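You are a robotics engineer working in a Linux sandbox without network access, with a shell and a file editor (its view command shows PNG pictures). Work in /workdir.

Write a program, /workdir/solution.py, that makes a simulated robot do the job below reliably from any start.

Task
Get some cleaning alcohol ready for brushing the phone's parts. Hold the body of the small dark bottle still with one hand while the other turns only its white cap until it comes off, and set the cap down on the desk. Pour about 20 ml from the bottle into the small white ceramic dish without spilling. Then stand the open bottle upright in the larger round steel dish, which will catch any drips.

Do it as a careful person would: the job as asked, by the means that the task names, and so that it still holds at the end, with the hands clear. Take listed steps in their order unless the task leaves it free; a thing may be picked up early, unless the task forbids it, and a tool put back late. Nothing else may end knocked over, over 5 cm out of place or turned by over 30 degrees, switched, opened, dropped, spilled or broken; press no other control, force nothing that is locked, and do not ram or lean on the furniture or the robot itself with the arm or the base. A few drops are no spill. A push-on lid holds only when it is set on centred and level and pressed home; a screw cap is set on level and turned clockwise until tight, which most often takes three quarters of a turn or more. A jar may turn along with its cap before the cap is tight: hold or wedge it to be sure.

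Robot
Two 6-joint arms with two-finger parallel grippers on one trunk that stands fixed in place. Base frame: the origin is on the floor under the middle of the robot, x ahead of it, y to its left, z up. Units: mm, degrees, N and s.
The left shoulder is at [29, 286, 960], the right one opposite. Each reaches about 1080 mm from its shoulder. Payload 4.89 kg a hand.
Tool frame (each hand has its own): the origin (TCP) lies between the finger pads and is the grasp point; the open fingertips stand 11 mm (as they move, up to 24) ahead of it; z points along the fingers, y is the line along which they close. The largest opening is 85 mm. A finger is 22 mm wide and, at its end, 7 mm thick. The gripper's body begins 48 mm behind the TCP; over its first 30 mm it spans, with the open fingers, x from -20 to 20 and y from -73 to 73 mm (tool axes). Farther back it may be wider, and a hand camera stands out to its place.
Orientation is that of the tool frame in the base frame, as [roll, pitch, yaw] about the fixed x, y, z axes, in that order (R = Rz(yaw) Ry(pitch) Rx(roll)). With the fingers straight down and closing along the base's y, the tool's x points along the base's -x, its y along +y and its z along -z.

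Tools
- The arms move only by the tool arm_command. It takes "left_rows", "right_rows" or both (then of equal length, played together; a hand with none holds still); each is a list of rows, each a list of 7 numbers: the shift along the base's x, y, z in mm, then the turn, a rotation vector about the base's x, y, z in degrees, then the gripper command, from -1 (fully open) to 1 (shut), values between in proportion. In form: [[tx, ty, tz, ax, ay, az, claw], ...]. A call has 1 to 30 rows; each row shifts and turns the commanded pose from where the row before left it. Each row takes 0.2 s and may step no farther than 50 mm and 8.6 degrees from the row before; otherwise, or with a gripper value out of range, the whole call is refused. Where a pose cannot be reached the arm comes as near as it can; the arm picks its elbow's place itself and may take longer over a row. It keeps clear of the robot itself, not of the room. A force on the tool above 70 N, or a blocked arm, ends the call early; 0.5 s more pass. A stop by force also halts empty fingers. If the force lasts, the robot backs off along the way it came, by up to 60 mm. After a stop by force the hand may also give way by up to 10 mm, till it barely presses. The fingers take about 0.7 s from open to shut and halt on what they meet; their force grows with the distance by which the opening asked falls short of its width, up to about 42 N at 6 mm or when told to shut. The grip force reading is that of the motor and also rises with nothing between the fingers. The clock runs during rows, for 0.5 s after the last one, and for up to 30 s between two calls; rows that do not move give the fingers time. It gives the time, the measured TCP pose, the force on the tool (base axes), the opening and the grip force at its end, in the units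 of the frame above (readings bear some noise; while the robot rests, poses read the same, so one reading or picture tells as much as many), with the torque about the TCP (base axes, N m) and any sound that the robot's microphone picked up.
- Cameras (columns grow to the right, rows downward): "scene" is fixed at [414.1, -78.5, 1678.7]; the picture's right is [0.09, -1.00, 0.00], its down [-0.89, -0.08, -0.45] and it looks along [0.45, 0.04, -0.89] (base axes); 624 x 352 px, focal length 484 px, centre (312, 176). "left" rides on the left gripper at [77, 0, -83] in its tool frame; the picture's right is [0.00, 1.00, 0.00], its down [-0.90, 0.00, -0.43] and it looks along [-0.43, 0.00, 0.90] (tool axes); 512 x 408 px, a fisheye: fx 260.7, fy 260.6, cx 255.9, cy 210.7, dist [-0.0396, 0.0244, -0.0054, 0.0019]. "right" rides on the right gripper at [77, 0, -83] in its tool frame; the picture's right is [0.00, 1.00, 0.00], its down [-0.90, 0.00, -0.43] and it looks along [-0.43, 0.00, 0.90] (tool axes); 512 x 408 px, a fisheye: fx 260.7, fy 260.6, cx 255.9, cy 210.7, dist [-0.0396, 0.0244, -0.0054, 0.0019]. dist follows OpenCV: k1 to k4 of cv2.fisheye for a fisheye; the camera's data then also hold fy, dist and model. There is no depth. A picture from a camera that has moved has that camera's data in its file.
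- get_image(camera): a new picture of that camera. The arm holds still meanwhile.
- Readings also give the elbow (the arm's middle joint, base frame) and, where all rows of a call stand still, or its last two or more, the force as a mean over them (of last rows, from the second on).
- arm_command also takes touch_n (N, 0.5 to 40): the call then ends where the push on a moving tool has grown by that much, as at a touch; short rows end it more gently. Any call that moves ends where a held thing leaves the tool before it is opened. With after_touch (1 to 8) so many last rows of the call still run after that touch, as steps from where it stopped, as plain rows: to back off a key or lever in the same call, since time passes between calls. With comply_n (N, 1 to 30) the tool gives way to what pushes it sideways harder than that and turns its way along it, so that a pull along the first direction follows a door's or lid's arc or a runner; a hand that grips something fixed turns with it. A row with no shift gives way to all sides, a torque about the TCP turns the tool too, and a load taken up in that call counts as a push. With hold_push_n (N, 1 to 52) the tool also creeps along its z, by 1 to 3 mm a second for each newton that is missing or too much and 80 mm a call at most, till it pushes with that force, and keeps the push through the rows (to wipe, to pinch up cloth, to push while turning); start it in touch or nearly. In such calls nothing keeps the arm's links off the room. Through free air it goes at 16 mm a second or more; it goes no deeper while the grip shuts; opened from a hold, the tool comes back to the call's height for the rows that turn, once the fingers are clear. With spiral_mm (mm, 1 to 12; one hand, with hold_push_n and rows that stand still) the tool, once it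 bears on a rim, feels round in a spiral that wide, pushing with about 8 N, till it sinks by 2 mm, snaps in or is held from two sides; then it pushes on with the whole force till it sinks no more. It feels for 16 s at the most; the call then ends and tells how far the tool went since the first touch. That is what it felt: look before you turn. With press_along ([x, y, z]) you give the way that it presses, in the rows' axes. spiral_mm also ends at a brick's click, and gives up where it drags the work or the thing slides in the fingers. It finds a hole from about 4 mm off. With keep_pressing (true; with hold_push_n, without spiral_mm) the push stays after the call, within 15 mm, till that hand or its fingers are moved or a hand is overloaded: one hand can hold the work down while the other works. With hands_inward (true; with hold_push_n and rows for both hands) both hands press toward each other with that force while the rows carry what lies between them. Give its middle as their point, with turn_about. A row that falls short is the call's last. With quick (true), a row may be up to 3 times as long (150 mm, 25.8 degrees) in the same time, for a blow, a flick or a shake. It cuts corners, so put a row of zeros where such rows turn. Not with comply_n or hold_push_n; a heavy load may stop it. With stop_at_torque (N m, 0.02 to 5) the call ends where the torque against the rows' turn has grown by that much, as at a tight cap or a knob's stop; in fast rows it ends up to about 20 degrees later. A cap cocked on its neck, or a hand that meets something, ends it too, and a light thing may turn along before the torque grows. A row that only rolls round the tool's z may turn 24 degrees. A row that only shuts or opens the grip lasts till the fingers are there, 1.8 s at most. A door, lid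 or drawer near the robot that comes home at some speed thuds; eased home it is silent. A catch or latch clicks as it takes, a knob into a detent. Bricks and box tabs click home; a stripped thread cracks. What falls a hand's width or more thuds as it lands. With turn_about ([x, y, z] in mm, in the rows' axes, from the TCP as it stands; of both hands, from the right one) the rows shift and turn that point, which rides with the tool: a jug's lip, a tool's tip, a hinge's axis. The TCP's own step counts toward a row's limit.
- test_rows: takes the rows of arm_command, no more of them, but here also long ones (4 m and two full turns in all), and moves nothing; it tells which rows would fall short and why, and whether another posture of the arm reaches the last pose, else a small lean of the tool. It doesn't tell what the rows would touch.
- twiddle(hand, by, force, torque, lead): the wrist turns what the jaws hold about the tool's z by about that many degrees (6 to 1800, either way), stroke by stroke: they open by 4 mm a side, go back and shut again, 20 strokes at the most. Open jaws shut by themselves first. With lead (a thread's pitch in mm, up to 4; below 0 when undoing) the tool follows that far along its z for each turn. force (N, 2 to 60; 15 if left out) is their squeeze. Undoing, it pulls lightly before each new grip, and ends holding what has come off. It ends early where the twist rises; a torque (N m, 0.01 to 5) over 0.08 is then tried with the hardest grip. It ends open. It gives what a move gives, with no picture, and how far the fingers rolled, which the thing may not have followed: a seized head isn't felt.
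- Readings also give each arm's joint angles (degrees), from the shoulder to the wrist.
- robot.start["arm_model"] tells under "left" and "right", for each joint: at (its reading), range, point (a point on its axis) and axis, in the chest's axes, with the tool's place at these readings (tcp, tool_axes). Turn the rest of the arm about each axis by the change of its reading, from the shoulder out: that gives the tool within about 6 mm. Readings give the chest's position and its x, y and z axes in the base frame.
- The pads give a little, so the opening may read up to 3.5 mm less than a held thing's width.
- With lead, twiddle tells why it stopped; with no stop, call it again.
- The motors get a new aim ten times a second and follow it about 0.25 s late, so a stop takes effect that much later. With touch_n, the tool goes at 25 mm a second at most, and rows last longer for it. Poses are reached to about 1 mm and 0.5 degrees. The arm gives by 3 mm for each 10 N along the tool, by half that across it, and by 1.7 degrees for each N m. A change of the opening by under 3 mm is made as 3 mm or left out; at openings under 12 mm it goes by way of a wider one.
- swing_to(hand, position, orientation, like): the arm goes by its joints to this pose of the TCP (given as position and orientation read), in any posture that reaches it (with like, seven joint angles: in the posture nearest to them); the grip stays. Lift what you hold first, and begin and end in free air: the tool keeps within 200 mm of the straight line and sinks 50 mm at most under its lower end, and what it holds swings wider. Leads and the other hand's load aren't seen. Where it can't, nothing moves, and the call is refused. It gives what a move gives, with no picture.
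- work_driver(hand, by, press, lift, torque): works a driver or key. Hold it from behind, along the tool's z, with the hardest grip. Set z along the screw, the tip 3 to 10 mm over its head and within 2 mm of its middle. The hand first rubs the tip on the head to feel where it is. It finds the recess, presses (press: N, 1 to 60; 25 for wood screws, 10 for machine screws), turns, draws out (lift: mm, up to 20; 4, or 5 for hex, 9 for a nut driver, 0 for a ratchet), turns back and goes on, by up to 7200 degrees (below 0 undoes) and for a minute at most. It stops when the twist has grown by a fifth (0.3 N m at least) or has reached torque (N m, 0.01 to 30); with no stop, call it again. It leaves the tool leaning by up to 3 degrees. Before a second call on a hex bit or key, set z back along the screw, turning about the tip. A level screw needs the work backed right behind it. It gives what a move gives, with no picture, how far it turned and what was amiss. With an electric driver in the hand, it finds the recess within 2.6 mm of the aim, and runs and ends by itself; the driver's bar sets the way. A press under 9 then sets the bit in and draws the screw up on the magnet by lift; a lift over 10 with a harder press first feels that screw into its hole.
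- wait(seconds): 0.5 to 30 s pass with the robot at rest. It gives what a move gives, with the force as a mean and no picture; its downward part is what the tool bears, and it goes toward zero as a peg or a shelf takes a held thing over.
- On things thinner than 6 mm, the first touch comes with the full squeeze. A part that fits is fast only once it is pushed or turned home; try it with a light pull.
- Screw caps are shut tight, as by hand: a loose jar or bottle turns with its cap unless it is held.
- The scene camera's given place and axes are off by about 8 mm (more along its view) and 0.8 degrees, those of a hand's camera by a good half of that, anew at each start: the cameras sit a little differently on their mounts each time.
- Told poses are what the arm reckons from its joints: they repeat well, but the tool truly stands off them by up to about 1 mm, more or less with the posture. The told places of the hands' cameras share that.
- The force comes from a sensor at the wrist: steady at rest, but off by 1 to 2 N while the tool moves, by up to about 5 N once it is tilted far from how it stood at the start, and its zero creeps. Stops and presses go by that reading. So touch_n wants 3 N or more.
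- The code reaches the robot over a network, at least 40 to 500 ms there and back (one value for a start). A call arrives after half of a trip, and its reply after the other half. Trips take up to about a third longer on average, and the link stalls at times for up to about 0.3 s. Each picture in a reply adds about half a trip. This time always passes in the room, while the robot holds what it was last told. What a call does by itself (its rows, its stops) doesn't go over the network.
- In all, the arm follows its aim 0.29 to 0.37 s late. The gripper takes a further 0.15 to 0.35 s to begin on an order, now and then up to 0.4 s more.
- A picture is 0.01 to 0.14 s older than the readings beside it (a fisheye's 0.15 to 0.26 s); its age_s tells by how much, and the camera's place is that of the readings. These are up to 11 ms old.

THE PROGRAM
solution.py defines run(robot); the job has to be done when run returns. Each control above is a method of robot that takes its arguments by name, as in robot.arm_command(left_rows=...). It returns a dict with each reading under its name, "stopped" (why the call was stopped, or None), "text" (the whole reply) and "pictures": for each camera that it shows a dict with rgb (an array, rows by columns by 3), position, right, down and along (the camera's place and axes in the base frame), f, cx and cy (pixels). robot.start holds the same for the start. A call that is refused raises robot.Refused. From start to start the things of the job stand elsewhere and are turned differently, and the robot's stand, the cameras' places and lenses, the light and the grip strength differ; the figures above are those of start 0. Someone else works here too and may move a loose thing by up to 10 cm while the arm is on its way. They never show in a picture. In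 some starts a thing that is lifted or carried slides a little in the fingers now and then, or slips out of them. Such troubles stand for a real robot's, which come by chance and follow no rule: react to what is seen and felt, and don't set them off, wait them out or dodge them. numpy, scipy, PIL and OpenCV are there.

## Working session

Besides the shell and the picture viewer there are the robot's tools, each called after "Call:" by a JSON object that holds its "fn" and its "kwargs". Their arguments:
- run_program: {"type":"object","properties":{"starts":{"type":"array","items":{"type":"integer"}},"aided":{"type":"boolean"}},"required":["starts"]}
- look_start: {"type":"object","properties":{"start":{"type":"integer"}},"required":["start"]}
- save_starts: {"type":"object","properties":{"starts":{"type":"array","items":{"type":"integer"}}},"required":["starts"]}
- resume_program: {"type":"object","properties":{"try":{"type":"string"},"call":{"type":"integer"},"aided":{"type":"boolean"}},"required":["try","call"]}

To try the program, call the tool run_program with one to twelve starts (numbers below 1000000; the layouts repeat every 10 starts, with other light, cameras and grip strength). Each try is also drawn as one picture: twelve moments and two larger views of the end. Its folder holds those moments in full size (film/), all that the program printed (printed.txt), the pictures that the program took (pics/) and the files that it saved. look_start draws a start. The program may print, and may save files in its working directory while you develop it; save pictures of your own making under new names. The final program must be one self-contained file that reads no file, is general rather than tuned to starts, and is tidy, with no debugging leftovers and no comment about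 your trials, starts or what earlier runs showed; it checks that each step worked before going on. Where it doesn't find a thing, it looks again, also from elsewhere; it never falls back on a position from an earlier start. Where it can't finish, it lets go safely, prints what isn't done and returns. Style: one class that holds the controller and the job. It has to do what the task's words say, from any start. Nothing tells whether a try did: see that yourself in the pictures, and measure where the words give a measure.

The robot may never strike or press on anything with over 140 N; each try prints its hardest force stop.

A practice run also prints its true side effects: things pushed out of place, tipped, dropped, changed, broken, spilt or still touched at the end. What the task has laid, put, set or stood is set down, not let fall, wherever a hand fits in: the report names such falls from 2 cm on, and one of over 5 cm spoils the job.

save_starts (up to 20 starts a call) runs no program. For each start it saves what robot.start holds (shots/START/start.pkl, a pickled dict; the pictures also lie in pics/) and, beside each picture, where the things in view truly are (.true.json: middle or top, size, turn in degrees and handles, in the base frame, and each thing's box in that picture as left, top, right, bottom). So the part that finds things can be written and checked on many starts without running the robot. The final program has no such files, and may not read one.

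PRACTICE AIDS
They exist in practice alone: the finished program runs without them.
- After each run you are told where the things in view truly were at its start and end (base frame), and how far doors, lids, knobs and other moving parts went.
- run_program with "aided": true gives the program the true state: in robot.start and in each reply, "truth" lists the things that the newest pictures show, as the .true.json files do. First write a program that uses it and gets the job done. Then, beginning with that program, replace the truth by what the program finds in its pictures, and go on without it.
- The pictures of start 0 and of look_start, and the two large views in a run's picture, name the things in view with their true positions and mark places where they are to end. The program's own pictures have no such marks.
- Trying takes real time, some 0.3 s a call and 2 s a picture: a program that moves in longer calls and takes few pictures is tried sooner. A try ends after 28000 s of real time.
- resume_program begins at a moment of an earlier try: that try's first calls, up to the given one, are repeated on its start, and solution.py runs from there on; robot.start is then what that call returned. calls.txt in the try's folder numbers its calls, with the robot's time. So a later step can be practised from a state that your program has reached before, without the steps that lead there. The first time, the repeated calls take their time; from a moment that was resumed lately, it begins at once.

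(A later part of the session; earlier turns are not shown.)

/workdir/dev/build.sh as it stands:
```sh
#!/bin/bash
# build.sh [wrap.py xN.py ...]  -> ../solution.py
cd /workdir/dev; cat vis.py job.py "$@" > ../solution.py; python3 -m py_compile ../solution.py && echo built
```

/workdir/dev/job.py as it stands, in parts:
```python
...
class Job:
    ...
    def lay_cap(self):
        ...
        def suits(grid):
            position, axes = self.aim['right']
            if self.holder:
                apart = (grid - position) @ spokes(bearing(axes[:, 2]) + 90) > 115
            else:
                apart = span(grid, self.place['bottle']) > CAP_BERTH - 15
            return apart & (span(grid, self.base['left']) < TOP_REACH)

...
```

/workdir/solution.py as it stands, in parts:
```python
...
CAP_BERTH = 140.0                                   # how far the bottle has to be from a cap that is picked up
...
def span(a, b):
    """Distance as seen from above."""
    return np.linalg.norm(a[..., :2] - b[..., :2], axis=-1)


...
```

```bash
cd /workdir/dev; sed -n 300,348p job.py; cmp <(cat vis.py job.py) ../solution.py && echo same
```

```text
            self.stand_bottle()
        if self.holder is None:
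            self.grasp(hand)

    def grasp(self, hand):
        """Close in on the standing bottle, looking at it anew at each stage, and take it by its body."""
        self.park(OTHER[hand])
        if self.posture[hand] != 'side':
            self.park(hand, 'side')
        self.grip(hand, OPEN_MM)
        self.hold = HOLD.copy()
        stage = 0
        for _ in range(12):
            foot = self.place['bottle'] = self.ground(self.place['bottle'])
            if not self.reaches(hand, foot):
                raise RuntimeError(f'the bottle stands beyond the {hand} arm')
            if stage == 0:
                heading = self.heading(hand, foot)
            back, rise, leeway = APPROACH[stage]
            pose = self.holding(foot - back * spokes(heading) + rise * UP, heading)
            self.move(hand, pose, step=18) if stage else self.travel(hand, *pose)
            moved = self.refind('bottle', self.look(hand))
            if moved is None and stage == 0:
                del self.place['bottle']
                raise RuntimeError('the bottle is not where it was')
            if moved is None or moved > 25:
                self.back_away(hand, 140 - back)
                stage = 0
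            elif moved < leeway:
                stage += 1
                if stage == len(APPROACH):
                    break
        else:
            raise RuntimeError('could not close in on the bottle')
        self.grip(hand, 0)
        self.holder = hand
        self.check_grip()
        del self.place['bottle']

    def back_away(self, hand, distance):
        position, axes = self.aim[hand]
        self.move(hand, (position - distance * axes[:, 2] + 0.15 * distance * UP, axes), step=20)

    def carry(self, goal, watch=None):
        """Carry the bottle upright to above goal(), in legs, checking the grip and the dishes after each.

        The hand first turns on the spot toward a dish that is watched, and has to see it at the end.
        """
        hand = self.holder
same
```

```bash
cd /workdir/dev; python3 - <<'E'
s=open('job.py').read()
a="apart = span(grid, self.place['bottle']) > CAP_BERTH - 15"
assert s.count(a)==1
s=s.replace(a,"apart = span(grid, self.place.get('bottle', position)) > CAP_BERTH - 15")
open('job.py','w').write(s)
E
./build.sh; wc -l ../solution.py
```

```text
built
1125 ../solution.py
```

Call:
{"fn": "run_program", "kwargs": {"starts": [200,201,202,203,204,205,206,207,208,209]}}

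```text
start 200: the program ran to its end; ended at 231 s after 115 calls; force stops 0; side effects: none; picture: runs/020_start200/film.png
truly, at the start (base frame, mm): alcohol bottle middle [841.0, -53.0, 806.0], turned 113.0 degrees; small wash dish middle [782.0, -264.0, 765.0], turned -15.0 degrees; steel parts dish middle [825.0, 181.0, 771.0], turned 18.0 degrees; bottle cap middle [841.0, -53.0, 857.0], turned 113.0 degrees; curved tweezers middle [971.0, -330.0, 758.0], turned 138.0 degrees; curved tweezers leg middle [980.0, -329.0, 756.0], turned to -0.0 degrees (shut 0.0, open 6.0); metal spudger middle [981.0, -280.0, 754.0], turned -158.0 degrees; blue double brush middle [988.0, -253.0, 759.0], turned -63.0 degrees; new phone battery middle [850.0, -650.0, 753.0], turned -78.0 degrees
truly, at the end (base frame, mm): alcohol bottle middle [817.0, 170.0, 820.0], turned 115.0 degrees; small wash dish middle [782.0, -264.0, 765.0], turned -15.0 degrees; steel parts dish middle [825.0, 181.0, 771.0], turned 18.0 degrees; new phone battery middle [850.0, -650.0, 753.0], turned -78.0 degrees
truly, parts that move: curved tweezers leg turns from 0 (shut) to 6 (open) degrees: -0 at the start, -0 to -0 on the way, -0 at the end; screwdriver swivel turns from 0 (shut) to 360 (open) degrees: 0 at the start, 0 to 0 on the way, 0 at the end; long volume key slides from 0 (shut) to 1 (open) mm: -0 at the start, -0 to -0 on the way, -0 at the end; charger switch slides from 0 (shut) to 14 (open) mm: 0 at the start, 0 to 0 on the way, 0 at the end; straight tweezers leg turns from 0 (shut) to 8 (open) degrees: -0 at the start, -0 to -0 on the way, -0 at the end; phone power key slides from 0 (shut) to 1 (open) mm: -0 at the start, -0 to -0 on the way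, -0 at the end
By the level in the bottle, 20.0 ml are poured.
The open bottle stands in the steel dish.

start 201: the program ran to its end; ended at 253 s after 155 calls; force stops 0; side effects: none; picture: runs/020_start201/film.png
truly, at the start (base frame, mm): alcohol bottle middle [860.0, -130.0, 806.0], turned 110.0 degrees; small wash dish middle [839.0, -331.0, 765.0], turned -82.0 degrees; steel parts dish middle [879.0, 324.0, 771.0], turned -174.0 degrees; bottle cap middle [860.0, -130.0, 857.0], turned 110.0 degrees
truly, at the end (base frame, mm): alcohol bottle middle [866.0, 325.0, 820.0], turned 157.0 degrees; small wash dish middle [839.0, -331.0, 765.0], turned -82.0 degrees; steel parts dish middle [879.0, 324.0, 771.0], turned -174.0 degrees
truly, parts that move: curved tweezers leg turns from 0 (shut) to 6 (open) degrees: -0 at the start, -0 to -0 on the way, -0 at the end; charger switch slides from 0 (shut) to 14 (open) mm: 0 at the start, 0 to 0 on the way, 0 at the end; screwdriver swivel turns from 0 (shut) to 360 (open) degrees: 0 at the start, 0 to 0 on the way, 0 at the end; straight tweezers leg turns from 0 (shut) to 8 (open) degrees: -0 at the start, -0 to -0 on the way, -0 at the end; long volume key slides from 0 (shut) to 1 (open) mm: -0 at the start, -0 to -0 on the way, -0 at the end; phone power key slides from 0 (shut) to 1 (open) mm: -0 at the start, -0 to -0 on the way, -0 at the end
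By the level in the bottle, 21.4 ml are poured.
The open bottle stands in the steel dish.

start 202: the program ran to its end; ended at 196 s after 115 calls; force stops 0; side effects: none; picture: runs/020_start202/film.png
truly, at the start (base frame, mm): alcohol bottle middle [762.0, -42.0, 806.0], turned -130.0 degrees; small wash dish middle [826.0, -213.0, 765.0], turned 60.0 degrees; steel parts dish middle [819.0, 242.0, 771.0], turned -75.0 degrees; bottle cap middle [762.0, -42.0, 857.0], turned -130.0 degrees
truly, at the end (base frame, mm): alcohol bottle middle [811.0, 230.0, 820.0], turned -119.0 degrees; small wash dish middle [826.0, -213.0, 765.0], turned 60.0 degrees; steel parts dish middle [819.0, 242.0, 771.0], turned -75.0 degrees; bottle cap middle [815.0, 118.0, 759.0], turned 50.0 degrees; new phone battery middle [850.0, -650.0, 753.0], turned -78.0 degrees
truly, parts that move: curved tweezers leg turns from 0 (shut) to 6 (open) degrees: -0 at the start, -0 to -0 on the way, -0 at the end; screwdriver swivel turns from 0 (shut) to 360 (open) degrees: 0 at the start, 0 to 0 on the way, 0 at the end; long volume key slides from 0 (shut) to 1 (open) mm: -0 at the start, -0 to -0 on the way, -0 at the end; phone power key slides from 0 (shut) to 1 (open) mm: -0 at the start, -0 to -0 on the way, -0 at the end
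By the level in the bottle, 19.9 ml are poured.
The open bottle stands in the steel dish.

start 203: the program ran to its end; ended at 211 s after 117 calls; force stops 0; side effects: none; picture: runs/020_start203/film.png
truly, at the start (base frame, mm): alcohol bottle middle [841.0, -153.0, 806.0], turned -39.0 degrees; small wash dish middle [858.0, -343.0, 765.0], turned 96.0 degrees; steel parts dish middle [871.0, 64.0, 771.0], turned 112.0 degrees; bottle cap middle [841.0, -153.0, 857.0], turned -39.0 degrees
truly, at the end (base frame, mm): alcohol bottle middle [858.0, 59.0, 820.0], turned -15.0 degrees; small wash dish middle [858.0, -343.0, 765.0], turned 96.0 degrees; steel parts dish middle [871.0, 64.0, 771.0], turned 112.0 degrees; bottle cap middle [872.0, 193.0, 759.0], turned 146.0 degrees
truly, parts that move: curved tweezers leg turns from 0 (shut) to 6 (open) degrees: -0 at the start, -0 to -0 on the way, -0 at the end; screwdriver swivel turns from 0 (shut) to 360 (open) degrees: 0 at the start, 0 to 0 on the way, 0 at the end; straight tweezers leg turns from 0 (shut) to 8 (open) degrees: -0 at the start, -0 to -0 on the way, -0 at the end; long volume key slides from 0 (shut) to 1 (open) mm: -0 at the start, -0 to -0 on the way, -0 at the end; phone power key slides from 0 (shut) to 1 (open) mm: -0 at the start, -0 to -0 on the way, -0 at the end; charger switch slides from 0 (shut) to 14 (open) mm: 0 at the start, 0 to 0 on the way, 0 at the end
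By the level in the bottle, 20.9 ml are poured.
The open bottle stands in the steel dish.

start 204: the program ran to its end; ended at 253 s after 159 calls; force stops 0; side effects: none; picture: runs/020_start204/film.png
truly, at the start (base frame, mm): alcohol bottle middle [818.0, -46.0, 806.0], turned -2.0 degrees; small wash dish middle [837.0, -354.0, 765.0], turned 84.0 degrees; steel parts dish middle [810.0, 191.0, 771.0], turned -72.0 degrees; bottle cap middle [818.0, -46.0, 857.0], turned -2.0 degrees
truly, at the end (base frame, mm): alcohol bottle middle [801.0, 186.0, 820.0], turned 24.0 degrees; small wash dish middle [837.0, -354.0, 765.0], turned 84.0 degrees; steel parts dish middle [810.0, 191.0, 771.0], turned -72.0 degrees; new phone battery middle [850.0, -600.0, 753.0], turned -78.0 degrees
truly, parts that move: curved tweezers leg turns from 0 (shut) to 6 (open) degrees: -0 at the start, -0 to -0 on the way, -0 at the end; screwdriver swivel turns from 0 (shut) to 360 (open) degrees: 0 at the start, 0 to 0 on the way, 0 at the end; charger switch slides from 0 (shut) to 14 (open) mm: 0 at the start, 0 to 0 on the way, 0 at the end; straight tweezers leg turns from 0 (shut) to 8 (open) degrees: -0 at the start, -0 to -0 on the way, -0 at the end; phone power key slides from 0 (shut) to 1 (open) mm: -0 at the start, -0 to -0 on the way, -0 at the end; long volume key slides from 0 (shut) to 1 (open) mm: -0 at the start, -0 to -0 on the way, -0 at the end; broad tweezers leg turns from 0 (shut) to 4 (open) degrees: -0 at the start, -0 to -0 on the way, -0 at the end
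By the level in the bottle, 20.4 ml are poured.
Trouble in standing the bottle in the steel dish: the bottle has slid too far in the fingers
The open bottle stands in the steel dish.

start 205: the program ran to its end; ended at 204 s after 121 calls; force stops 0; side effects: none; picture: runs/020_start205/film.png
truly, at the start (base frame, mm): alcohol bottle middle [820.0, 22.0, 806.0], turned -78.0 degrees; small wash dish middle [751.0, -277.0, 765.0], turned 71.0 degrees; steel parts dish middle [776.0, 228.0, 771.0], turned 84.0 degrees; bottle cap middle [820.0, 22.0, 857.0], turned -78.0 degrees
truly, at the end (base frame, mm): alcohol bottle middle [769.0, 218.0, 820.0], turned -65.0 degrees; small wash dish middle [751.0, -277.0, 765.0], turned 71.0 degrees; steel parts dish middle [776.0, 228.0, 771.0], turned 84.0 degrees; bottle cap middle [731.0, 107.0, 759.0], turned 102.0 degrees; curved tweezers middle [922.0, -380.0, 758.0], turned 138.0 degrees; curved tweezers leg middle [931.0, -379.0, 756.0], turned to -0.0 degrees (shut 0.0, open 6.0); customer phone middle [810.0, 660.0, 754.0], turned -78.0 degrees; metal spudger middle [931.0, -330.0, 754.0], turned -158.0 degrees; charger switch middle [925.0, -549.0, 770.0], slid to 0.0 (shut 0.0, open 14.0); blue double brush middle [938.0, -302.0, 759.0], turned -63.0 degrees
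truly, parts that move: curved tweezers leg turns from 0 (shut) to 6 (open) degrees: -0 at the start, -0 to -0 on the way, -0 at the end; charger switch slides from 0 (shut) to 14 (open) mm: 0 at the start, 0 to 0 on the way, 0 at the end; screwdriver swivel turns from 0 (shut) to 360 (open) degrees: 0 at the start, 0 to 0 on the way, 0 at the end; long volume key slides from 0 (shut) to 1 (open) mm: -0 at the start, -0 to -0 on the way, -0 at the end; phone power key slides from 0 (shut) to 1 (open) mm: -0 at the start, -0 to -0 on the way, -0 at the end; straight tweezers leg turns from 0 (shut) to 8 (open) degrees: -0 at the start, -0 to -0 on the way, -0 at the end
By the level in the bottle, 18.9 ml are poured.
The open bottle stands in the steel dish.

start 206: the program ran to its end; ended at 207 s after 119 calls; force stops 0; side effects: none; picture: runs/020_start206/film.png
truly, at the start (base frame, mm): alcohol bottle middle [826.0, -62.0, 806.0], turned -102.0 degrees; small wash dish middle [796.0, -291.0, 765.0], turned -112.0 degrees; steel parts dish middle [774.0, 224.0, 771.0], turned 7.0 degrees; bottle cap middle [826.0, -62.0, 857.0], turned -102.0 degrees; black board cover middle [904.0, 130.0, 752.0], turned 159.0 degrees; speaker module middle [921.0, 166.0, 757.0], turned 26.0 degrees; old phone battery middle [920.0, 200.0, 753.0], turned -16.0 degrees
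truly, at the end (base frame, mm): alcohol bottle middle [765.0, 214.0, 820.0], turned -93.0 degrees; small wash dish middle [796.0, -291.0, 765.0], turned -112.0 degrees; steel parts dish middle [774.0, 224.0, 771.0], turned 7.0 degrees; new phone battery middle [800.0, -650.0, 753.0], turned -78.0 degrees; charger switch middle [925.0, -499.0, 770.0], slid to 0.0 (shut 0.0, open 14.0); curved tweezers middle [921.0, -330.0, 758.0], turned 138.0 degrees; curved tweezers leg middle [930.0, -329.0, 756.0], turned to -0.0 degrees (shut 0.0, open 6.0); metal spudger middle [931.0, -280.0, 754.0], turned -158.0 degrees
truly, parts that move: charger switch slides from 0 (shut) to 14 (open) mm: 0 at the start, 0 to 0 on the way, 0 at the end; curved tweezers leg turns from 0 (shut) to 6 (open) degrees: -0 at the start, -0 to -0 on the way, -0 at the end; screwdriver swivel turns from 0 (shut) to 360 (open) degrees: 0 at the start, 0 to 0 on the way, 0 at the end; phone power key slides from 0 (shut) to 1 (open) mm: -0 at the start, -0 to -0 on the way, -0 at the end; straight tweezers leg turns from 0 (shut) to 8 (open) degrees: -0 at the start, -0 to -0 on the way, -0 at the end; long volume key slides from 0 (shut) to 1 (open) mm: -0 at the start, -0 to -0 on the way, -0 at the end; broad tweezers leg turns from 0 (shut) to 4 (open) degrees: -0 at the start, -0 to -0 on the way, -0 at the end
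By the level in the bottle, 18.5 ml are poured.
The open bottle stands in the steel dish.

start 207: the program ran to its end; ended at 329 s after 180 calls; force stops 0; side effects: none; picture: runs/020_start207/film.png
truly, at the start (base frame, mm): alcohol bottle middle [902.0, 218.0, 806.0], turned 113.0 degrees; small wash dish middle [882.0, -239.0, 765.0], turned 100.0 degrees; steel parts dish middle [866.0, 340.0, 771.0], turned 82.0 degrees; bottle cap middle [902.0, 218.0, 857.0], turned 113.0 degrees
truly, at the end (base frame, mm): alcohol bottle middle [852.0, 340.0, 820.0], turned 121.0 degrees; small wash dish middle [882.0, -239.0, 765.0], turned 100.0 degrees; steel parts dish middle [866.0, 340.0, 771.0], turned 82.0 degrees; bottle cap middle [858.0, 184.0, 759.0], turned 101.0 degrees
truly, parts that move: screwdriver swivel turns from 0 (shut) to 360 (open) degrees: 0 at the start, 0 to 0 on the way, 0 at the end; long volume key slides from 0 (shut) to 1 (open) mm: -0 at the start, -0 to -0 on the way, -0 at the end; phone power key slides from 0 (shut) to 1 (open) mm: -0 at the start, -0 to -0 on the way, -0 at the end; curved tweezers leg turns from 0 (shut) to 6 (open) degrees: -0 at the start, -0 to -0 on the way, -0 at the end; straight tweezers leg turns from 0 (shut) to 8 (open) degrees: -0 at the start, -0 to -0 on the way, -0 at the end; charger switch slides from 0 (shut) to 14 (open) mm: 0 at the start, 0 to 0 on the way, 0 at the end
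By the level in the bottle, 19.2 ml are poured.
The open bottle stands in the steel dish.

start 208: the program ran to its end; ended at 231 s after 145 calls; force stops 0; side effects: none; picture: runs/020_start208/film.png
truly, at the start (base frame, mm): alcohol bottle middle [770.0, 90.0, 806.0], turned -60.0 degrees; small wash dish middle [817.0, -170.0, 765.0], turned -164.0 degrees; steel parts dish middle [825.0, 283.0, 771.0], turned -104.0 degrees; bottle cap middle [770.0, 90.0, 857.0], turned -60.0 degrees
truly, at the end (base frame, mm): alcohol bottle middle [817.0, 285.0, 820.0], turned -49.0 degrees; small wash dish middle [817.0, -170.0, 765.0], turned -164.0 degrees; steel parts dish middle [825.0, 283.0, 771.0], turned -104.0 degrees; bottle cap middle [792.0, 397.0, 759.0], turned 120.0 degrees; new phone battery middle [850.0, -600.0, 753.0], turned -78.0 degrees
truly, parts that move: curved tweezers leg turns from 0 (shut) to 6 (open) degrees: -0 at the start, -0 to -0 on the way, -0 at the end; screwdriver swivel turns from 0 (shut) to 360 (open) degrees: 0 at the start, 0 to 0 on the way, 0 at the end; long volume key slides from 0 (shut) to 1 (open) mm: -0 at the start, -0 to -0 on the way, -0 at the end; phone power key slides from 0 (shut) to 1 (open) mm: -0 at the start, -0 to -0 on the way, -0 at the end
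By the level in the bottle, 20.2 ml are poured.
The open bottle stands in the steel dish.

start 209: the program ran to its end; ended at 212 s after 118 calls; force stops 0; side effects: none; picture: runs/020_start209/film.png
truly, at the start (base frame, mm): alcohol bottle middle [843.0, 27.0, 806.0], turned -67.0 degrees; small wash dish middle [778.0, -215.0, 765.0], turned -108.0 degrees; steel parts dish middle [817.0, 234.0, 771.0], turned -93.0 degrees; bottle cap middle [843.0, 27.0, 857.0], turned -67.0 degrees; metal spudger middle [981.0, -330.0, 754.0], turned -158.0 degrees; blue double brush middle [988.0, -303.0, 759.0], turned -63.0 degrees; opened phone middle [962.0, -157.0, 753.0], turned -82.0 degrees; curved tweezers middle [971.0, -380.0, 758.0], turned 138.0 degrees; curved tweezers leg middle [980.0, -379.0, 756.0], turned to -0.0 degrees (shut 0.0, open 6.0)
truly, at the end (base frame, mm): alcohol bottle middle [810.0, 227.0, 820.0], turned -57.0 degrees; small wash dish middle [778.0, -215.0, 765.0], turned -108.0 degrees; steel parts dish middle [817.0, 234.0, 771.0], turned -93.0 degrees
truly, parts that move: curved tweezers leg turns from 0 (shut) to 6 (open) degrees: -0 at the start, -0 to -0 on the way, -0 at the end; screwdriver swivel turns from 0 (shut) to 360 (open) degrees: 0 at the start, 0 to 0 on the way, 0 at the end; long volume key slides from 0 (shut) to 1 (open) mm: -0 at the start, -0 to -0 on the way, -0 at the end; phone power key slides from 0 (shut) to 1 (open) mm: -0 at the start, -0 to -0 on the way, -0 at the end
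By the level in the bottle, 20.5 ml are poured.
The open bottle stands in the steel dish.
```

View /workdir/runs/020_start200/film.png

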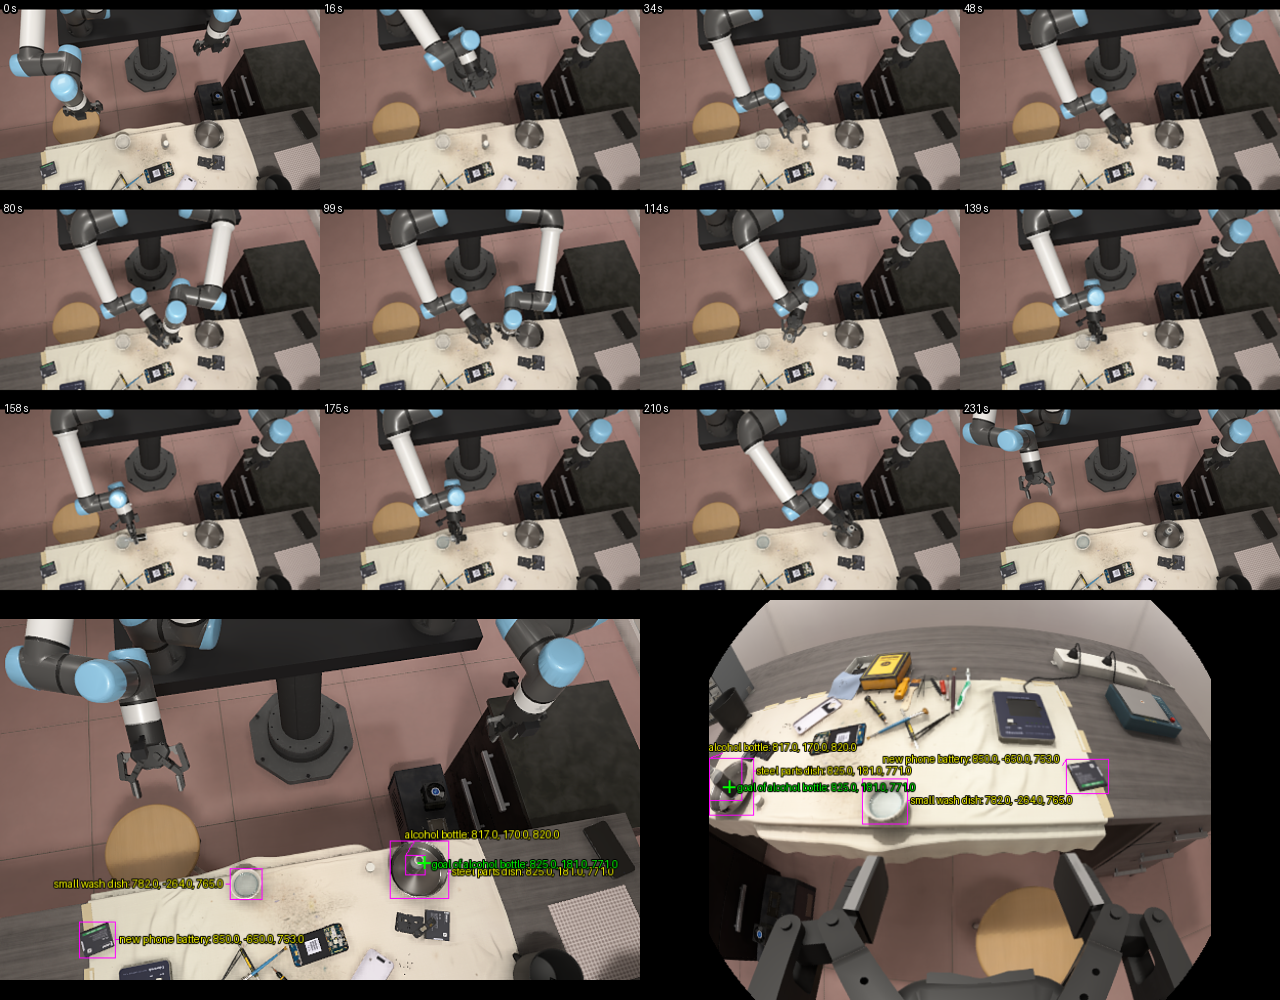

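```bash
cd /workdir/runs/020_start200; ls . film; ls pics | wc -l; ls pics | tail -8; cat /workdir/dev/mont.py /workdir/dev/crop.py; tail -30 calls.txt | cut -c1-200
```

```text
.:
calls.txt
film
film.png
pics
printed.txt
solution.py

film:
00_0s.png
01_16s.png
02_34s.png
03_48s.png
04_80s.png
05_99s.png
06_114s.png
07_139s.png
08_158s.png
09_175s.png
10_210s.png
11_231s.png
68
124_right.json
124_right.png
128_right.json
128_right.png
131_right.json
131_right.png
139_right.json
139_right.png
import sys,pickle,glob,cv2,numpy as np
def mont(files,out='/workdir/m.png',cols=3,scale=1.0):
    ims=[]
    for f in files:
        if f.endswith('pkl'): im=list(pickle.load(open(f,'rb'))['pictures'].values())[0]['rgb'][:,:,::-1]
        else: im=cv2.imread(f)
        c=np.zeros((408,512,3),np.uint8)
        if im.shape[1]>512: im=cv2.resize(im,(512,int(im.shape[0]*512/im.shape[1])),interpolation=cv2.INTER_AREA)
        c[:im.shape[0],:im.shape[1]]=im[:408]
        c=cv2.resize(c,None,fx=scale,fy=scale,interpolation=cv2.INTER_CUBIC if scale>1 else cv2.INTER_AREA)
        cv2.putText(c,f.split('/')[-1][:-4],(3,14),0,.5,(0,255,0),1); ims.append(c)
    while len(ims)%cols: ims.append(ims[0]*0)
    cv2.imwrite(out,np.vstack([np.hstack(ims[i:i+cols]) for i in range(0,len(ims),cols)]))
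if __name__=='__main__': mont(sys.argv[3:],cols=int(sys.argv[1]),scale=float(sys.argv[2]))
import sys,pickle,cv2,numpy as np
def load(f):
    if f.endswith('pkl'): return list(pickle.load(open(f,'rb'))['pictures'].values())[0]['rgb'][:,:,::-1]
    return cv2.imread(f)
cols=int(sys.argv[1]); sc=float(sys.argv[2]); x0,y0,x1,y1=map(int,sys.argv[3].split(',')); g=float(sys.argv[4])
ims=[]
for f in sys.argv[5:]:
    c=cv2.resize(load(f)[y0:y1,x0:x1],None,fx=sc,fy=sc,interpolation=cv2.INTER_CUBIC)
    c=(255*(c/255.)**g).astype(np.uint8)
    cv2.putText(c,f.split('/')[-1][:-4],(3,14),0,.5,(0,255,0),1); ims.append(c)
while len(ims)%cols: ims.append(ims[0]*0)
cv2.imwrite('/workdir/m.png',np.vstack([np.hstack(ims[i:i+cols]) for i in range(0,len(ims),cols)]))
86 177.2 s wait
87 178.6 s wait
88 179.0 s get_image
89 183.7 s arm_command
90 188.5 s arm_command
91 190.0 s wait
92 190.4 s get_image
93 193.6 s arm_command
94 195.1 s wait
95 195.5 s get_image
96 198.8 s arm_command
97 200.2 s wait
98 200.6 s get_image
99 203.8 s arm_command
100 205.2 s wait
101 205.7 s get_image
102 208.2 s arm_command
103 209.6 s wait
104 210.1 s get_image
105 212.8 s arm_command
106 214.2 s wait
107 214.6 s get_image
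108 216.2 s arm_command
109 218.4 s arm_command
110 220.4 s arm_command
111 222.7 s arm_command
112 224.9 s arm_command
113 226.3 s wait
114 226.7 s get_image
115 230.8 s arm_command
```

```bash
cd /workdir; python3 - <<'E'
import cv2,glob,numpy as np
ims=[]
for s in range(200,210):
    f=sorted(glob.glob(f'runs/020_start{s}/film/11_*.png'))[0]
    im=cv2.imread(f); print(im.shape)
    h,w=im.shape[:2]
    c=im[int(h*.52):int(h*.95),int(w*.22):int(w*.88)]
    c=cv2.resize(c,(800,int(800*c.shape[0]/c.shape[1])),interpolation=cv2.INTER_CUBIC)
    cv2.putText(c,str(s),(5,22),0,.8,(0,255,0),2); ims.append(c)
cv2.imwrite('m.png',np.vstack([np.hstack(ims[i:i+2]) for i in range(0,10,2)]))
E
```

```text
(400, 640, 3)
(400, 640, 3)
(400, 640, 3)
(400, 640, 3)
(400, 640, 3)
(400, 640, 3)
(400, 640, 3)
(400, 640, 3)
(400, 640, 3)
(400, 640, 3)
```

View /workdir/m.png

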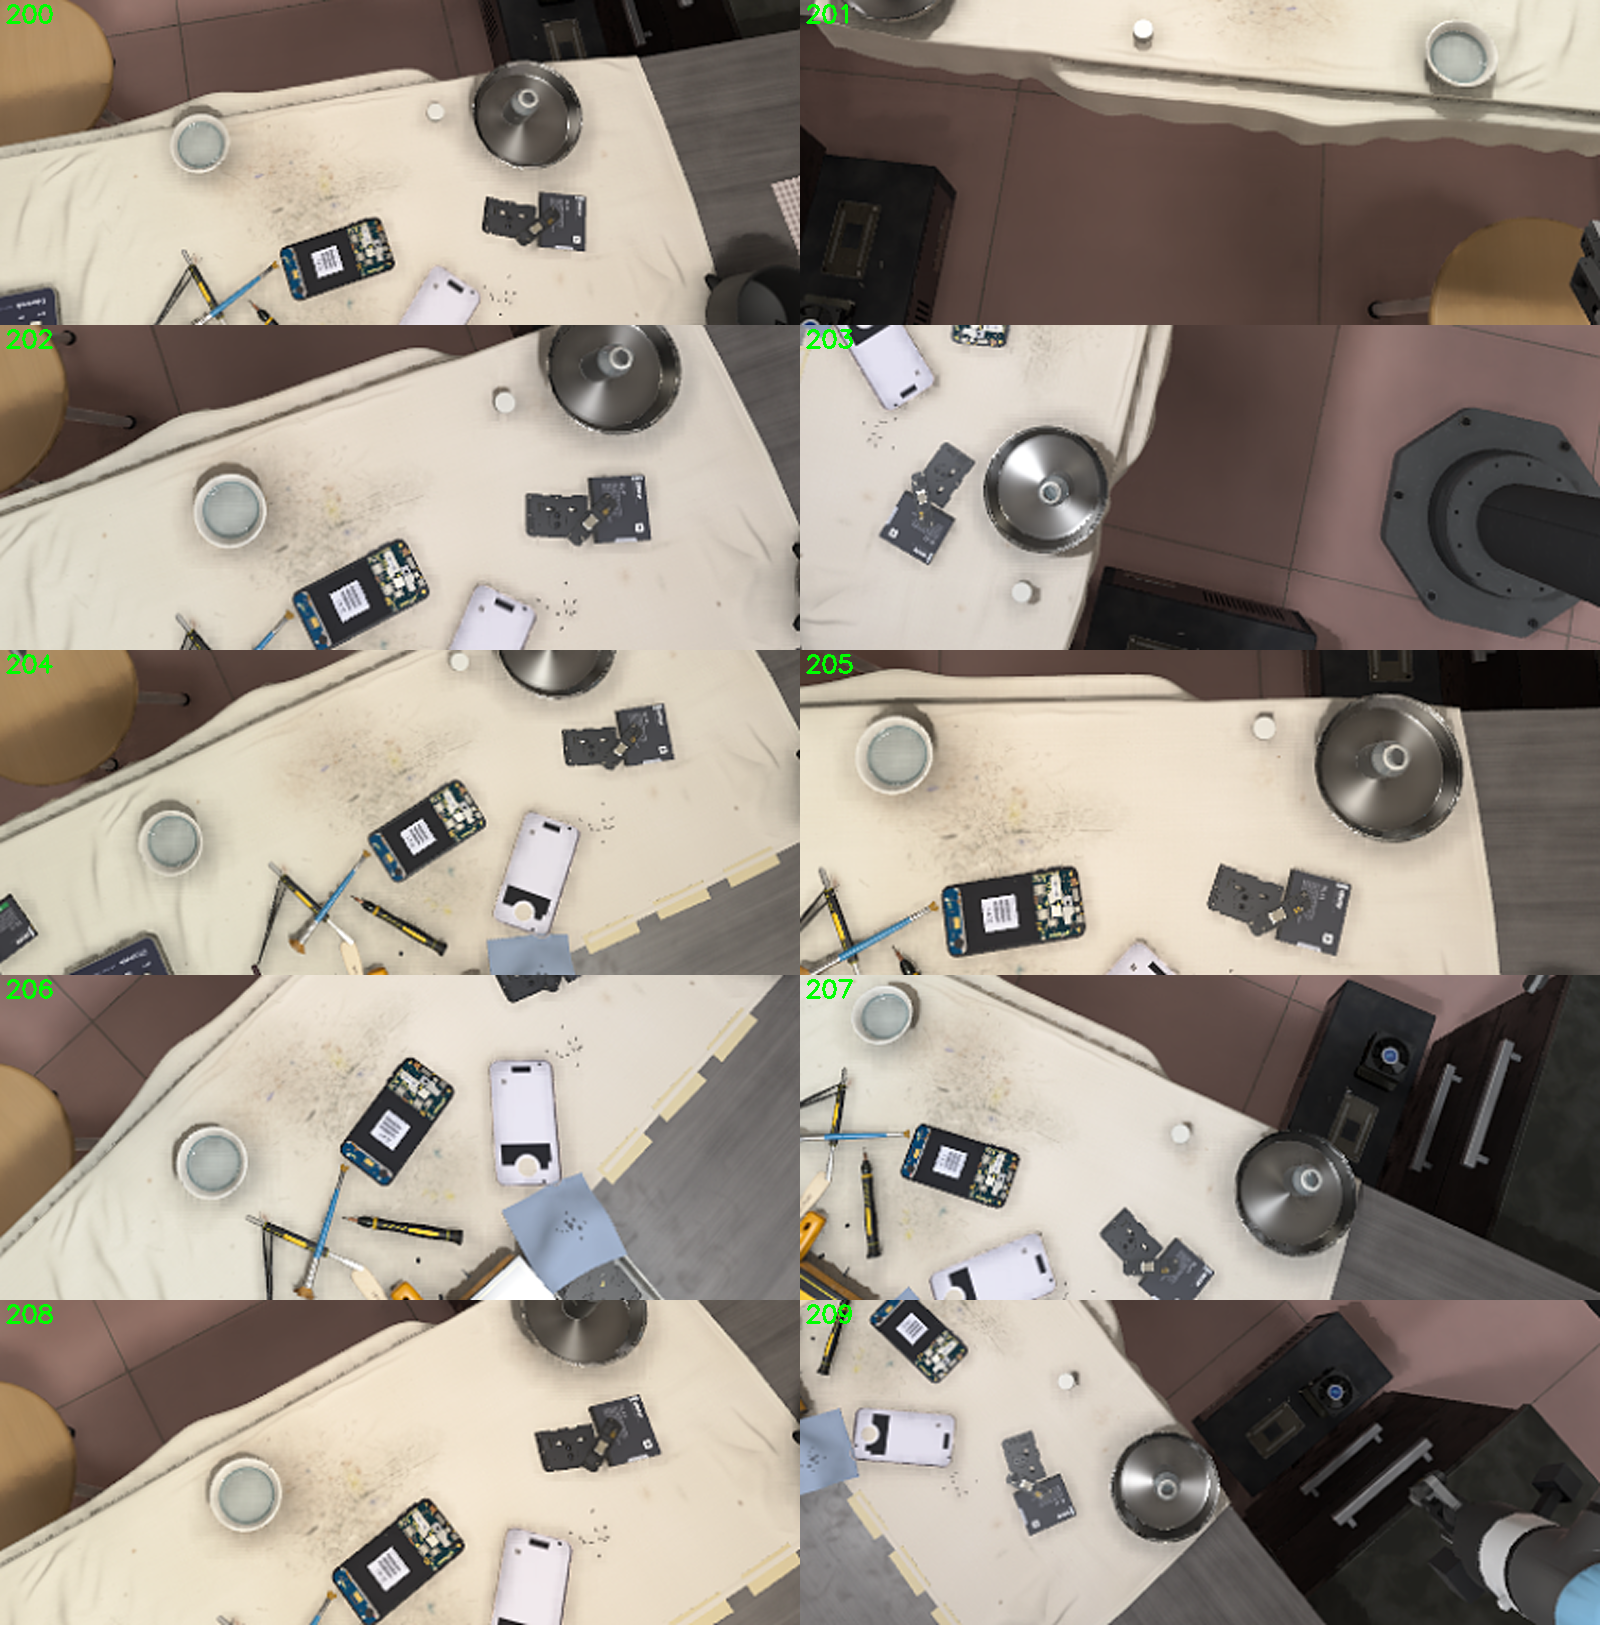

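```bash
cd /workdir; python3 - <<'E'
import cv2,glob,numpy as np
ims=[]
for s in (201,203,204,206,208,209):
    f=sorted(glob.glob(f'runs/020_start{s}/film/11_*.png'))[0]
    c=cv2.resize(cv2.imread(f),(800,500),interpolation=cv2.INTER_CUBIC)
    cv2.putText(c,str(s),(5,22),0,.8,(0,255,0),2); ims.append(c)
cv2.imwrite('m.png',np.vstack([np.hstack(ims[i:i+2]) for i in range(0,6,2)]))
E
cat runs/020_start20*/printed.txt | cut -c1-200
```

```text
By the level in the bottle, 20.0 ml are poured.
The open bottle stands in the steel dish.
By the level in the bottle, 21.4 ml are poured.
The open bottle stands in the steel dish.
By the level in the bottle, 19.9 ml are poured.
The open bottle stands in the steel dish.
By the level in the bottle, 20.9 ml are poured.
The open bottle stands in the steel dish.
By the level in the bottle, 20.4 ml are poured.
Trouble in standing the bottle in the steel dish: the bottle has slid too far in the fingers
The open bottle stands in the steel dish.
By the level in the bottle, 18.9 ml are poured.
The open bottle stands in the steel dish.
By the level in the bottle, 18.5 ml are poured.
The open bottle stands in the steel dish.
By the level in the bottle, 19.2 ml are poured.
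The open bottle stands in the steel dish.
By the level in the bottle, 20.2 ml are poured.
The open bottle stands in the steel dish.
By the level in the bottle, 20.5 ml are poured.
The open bottle stands in the steel dish.
```

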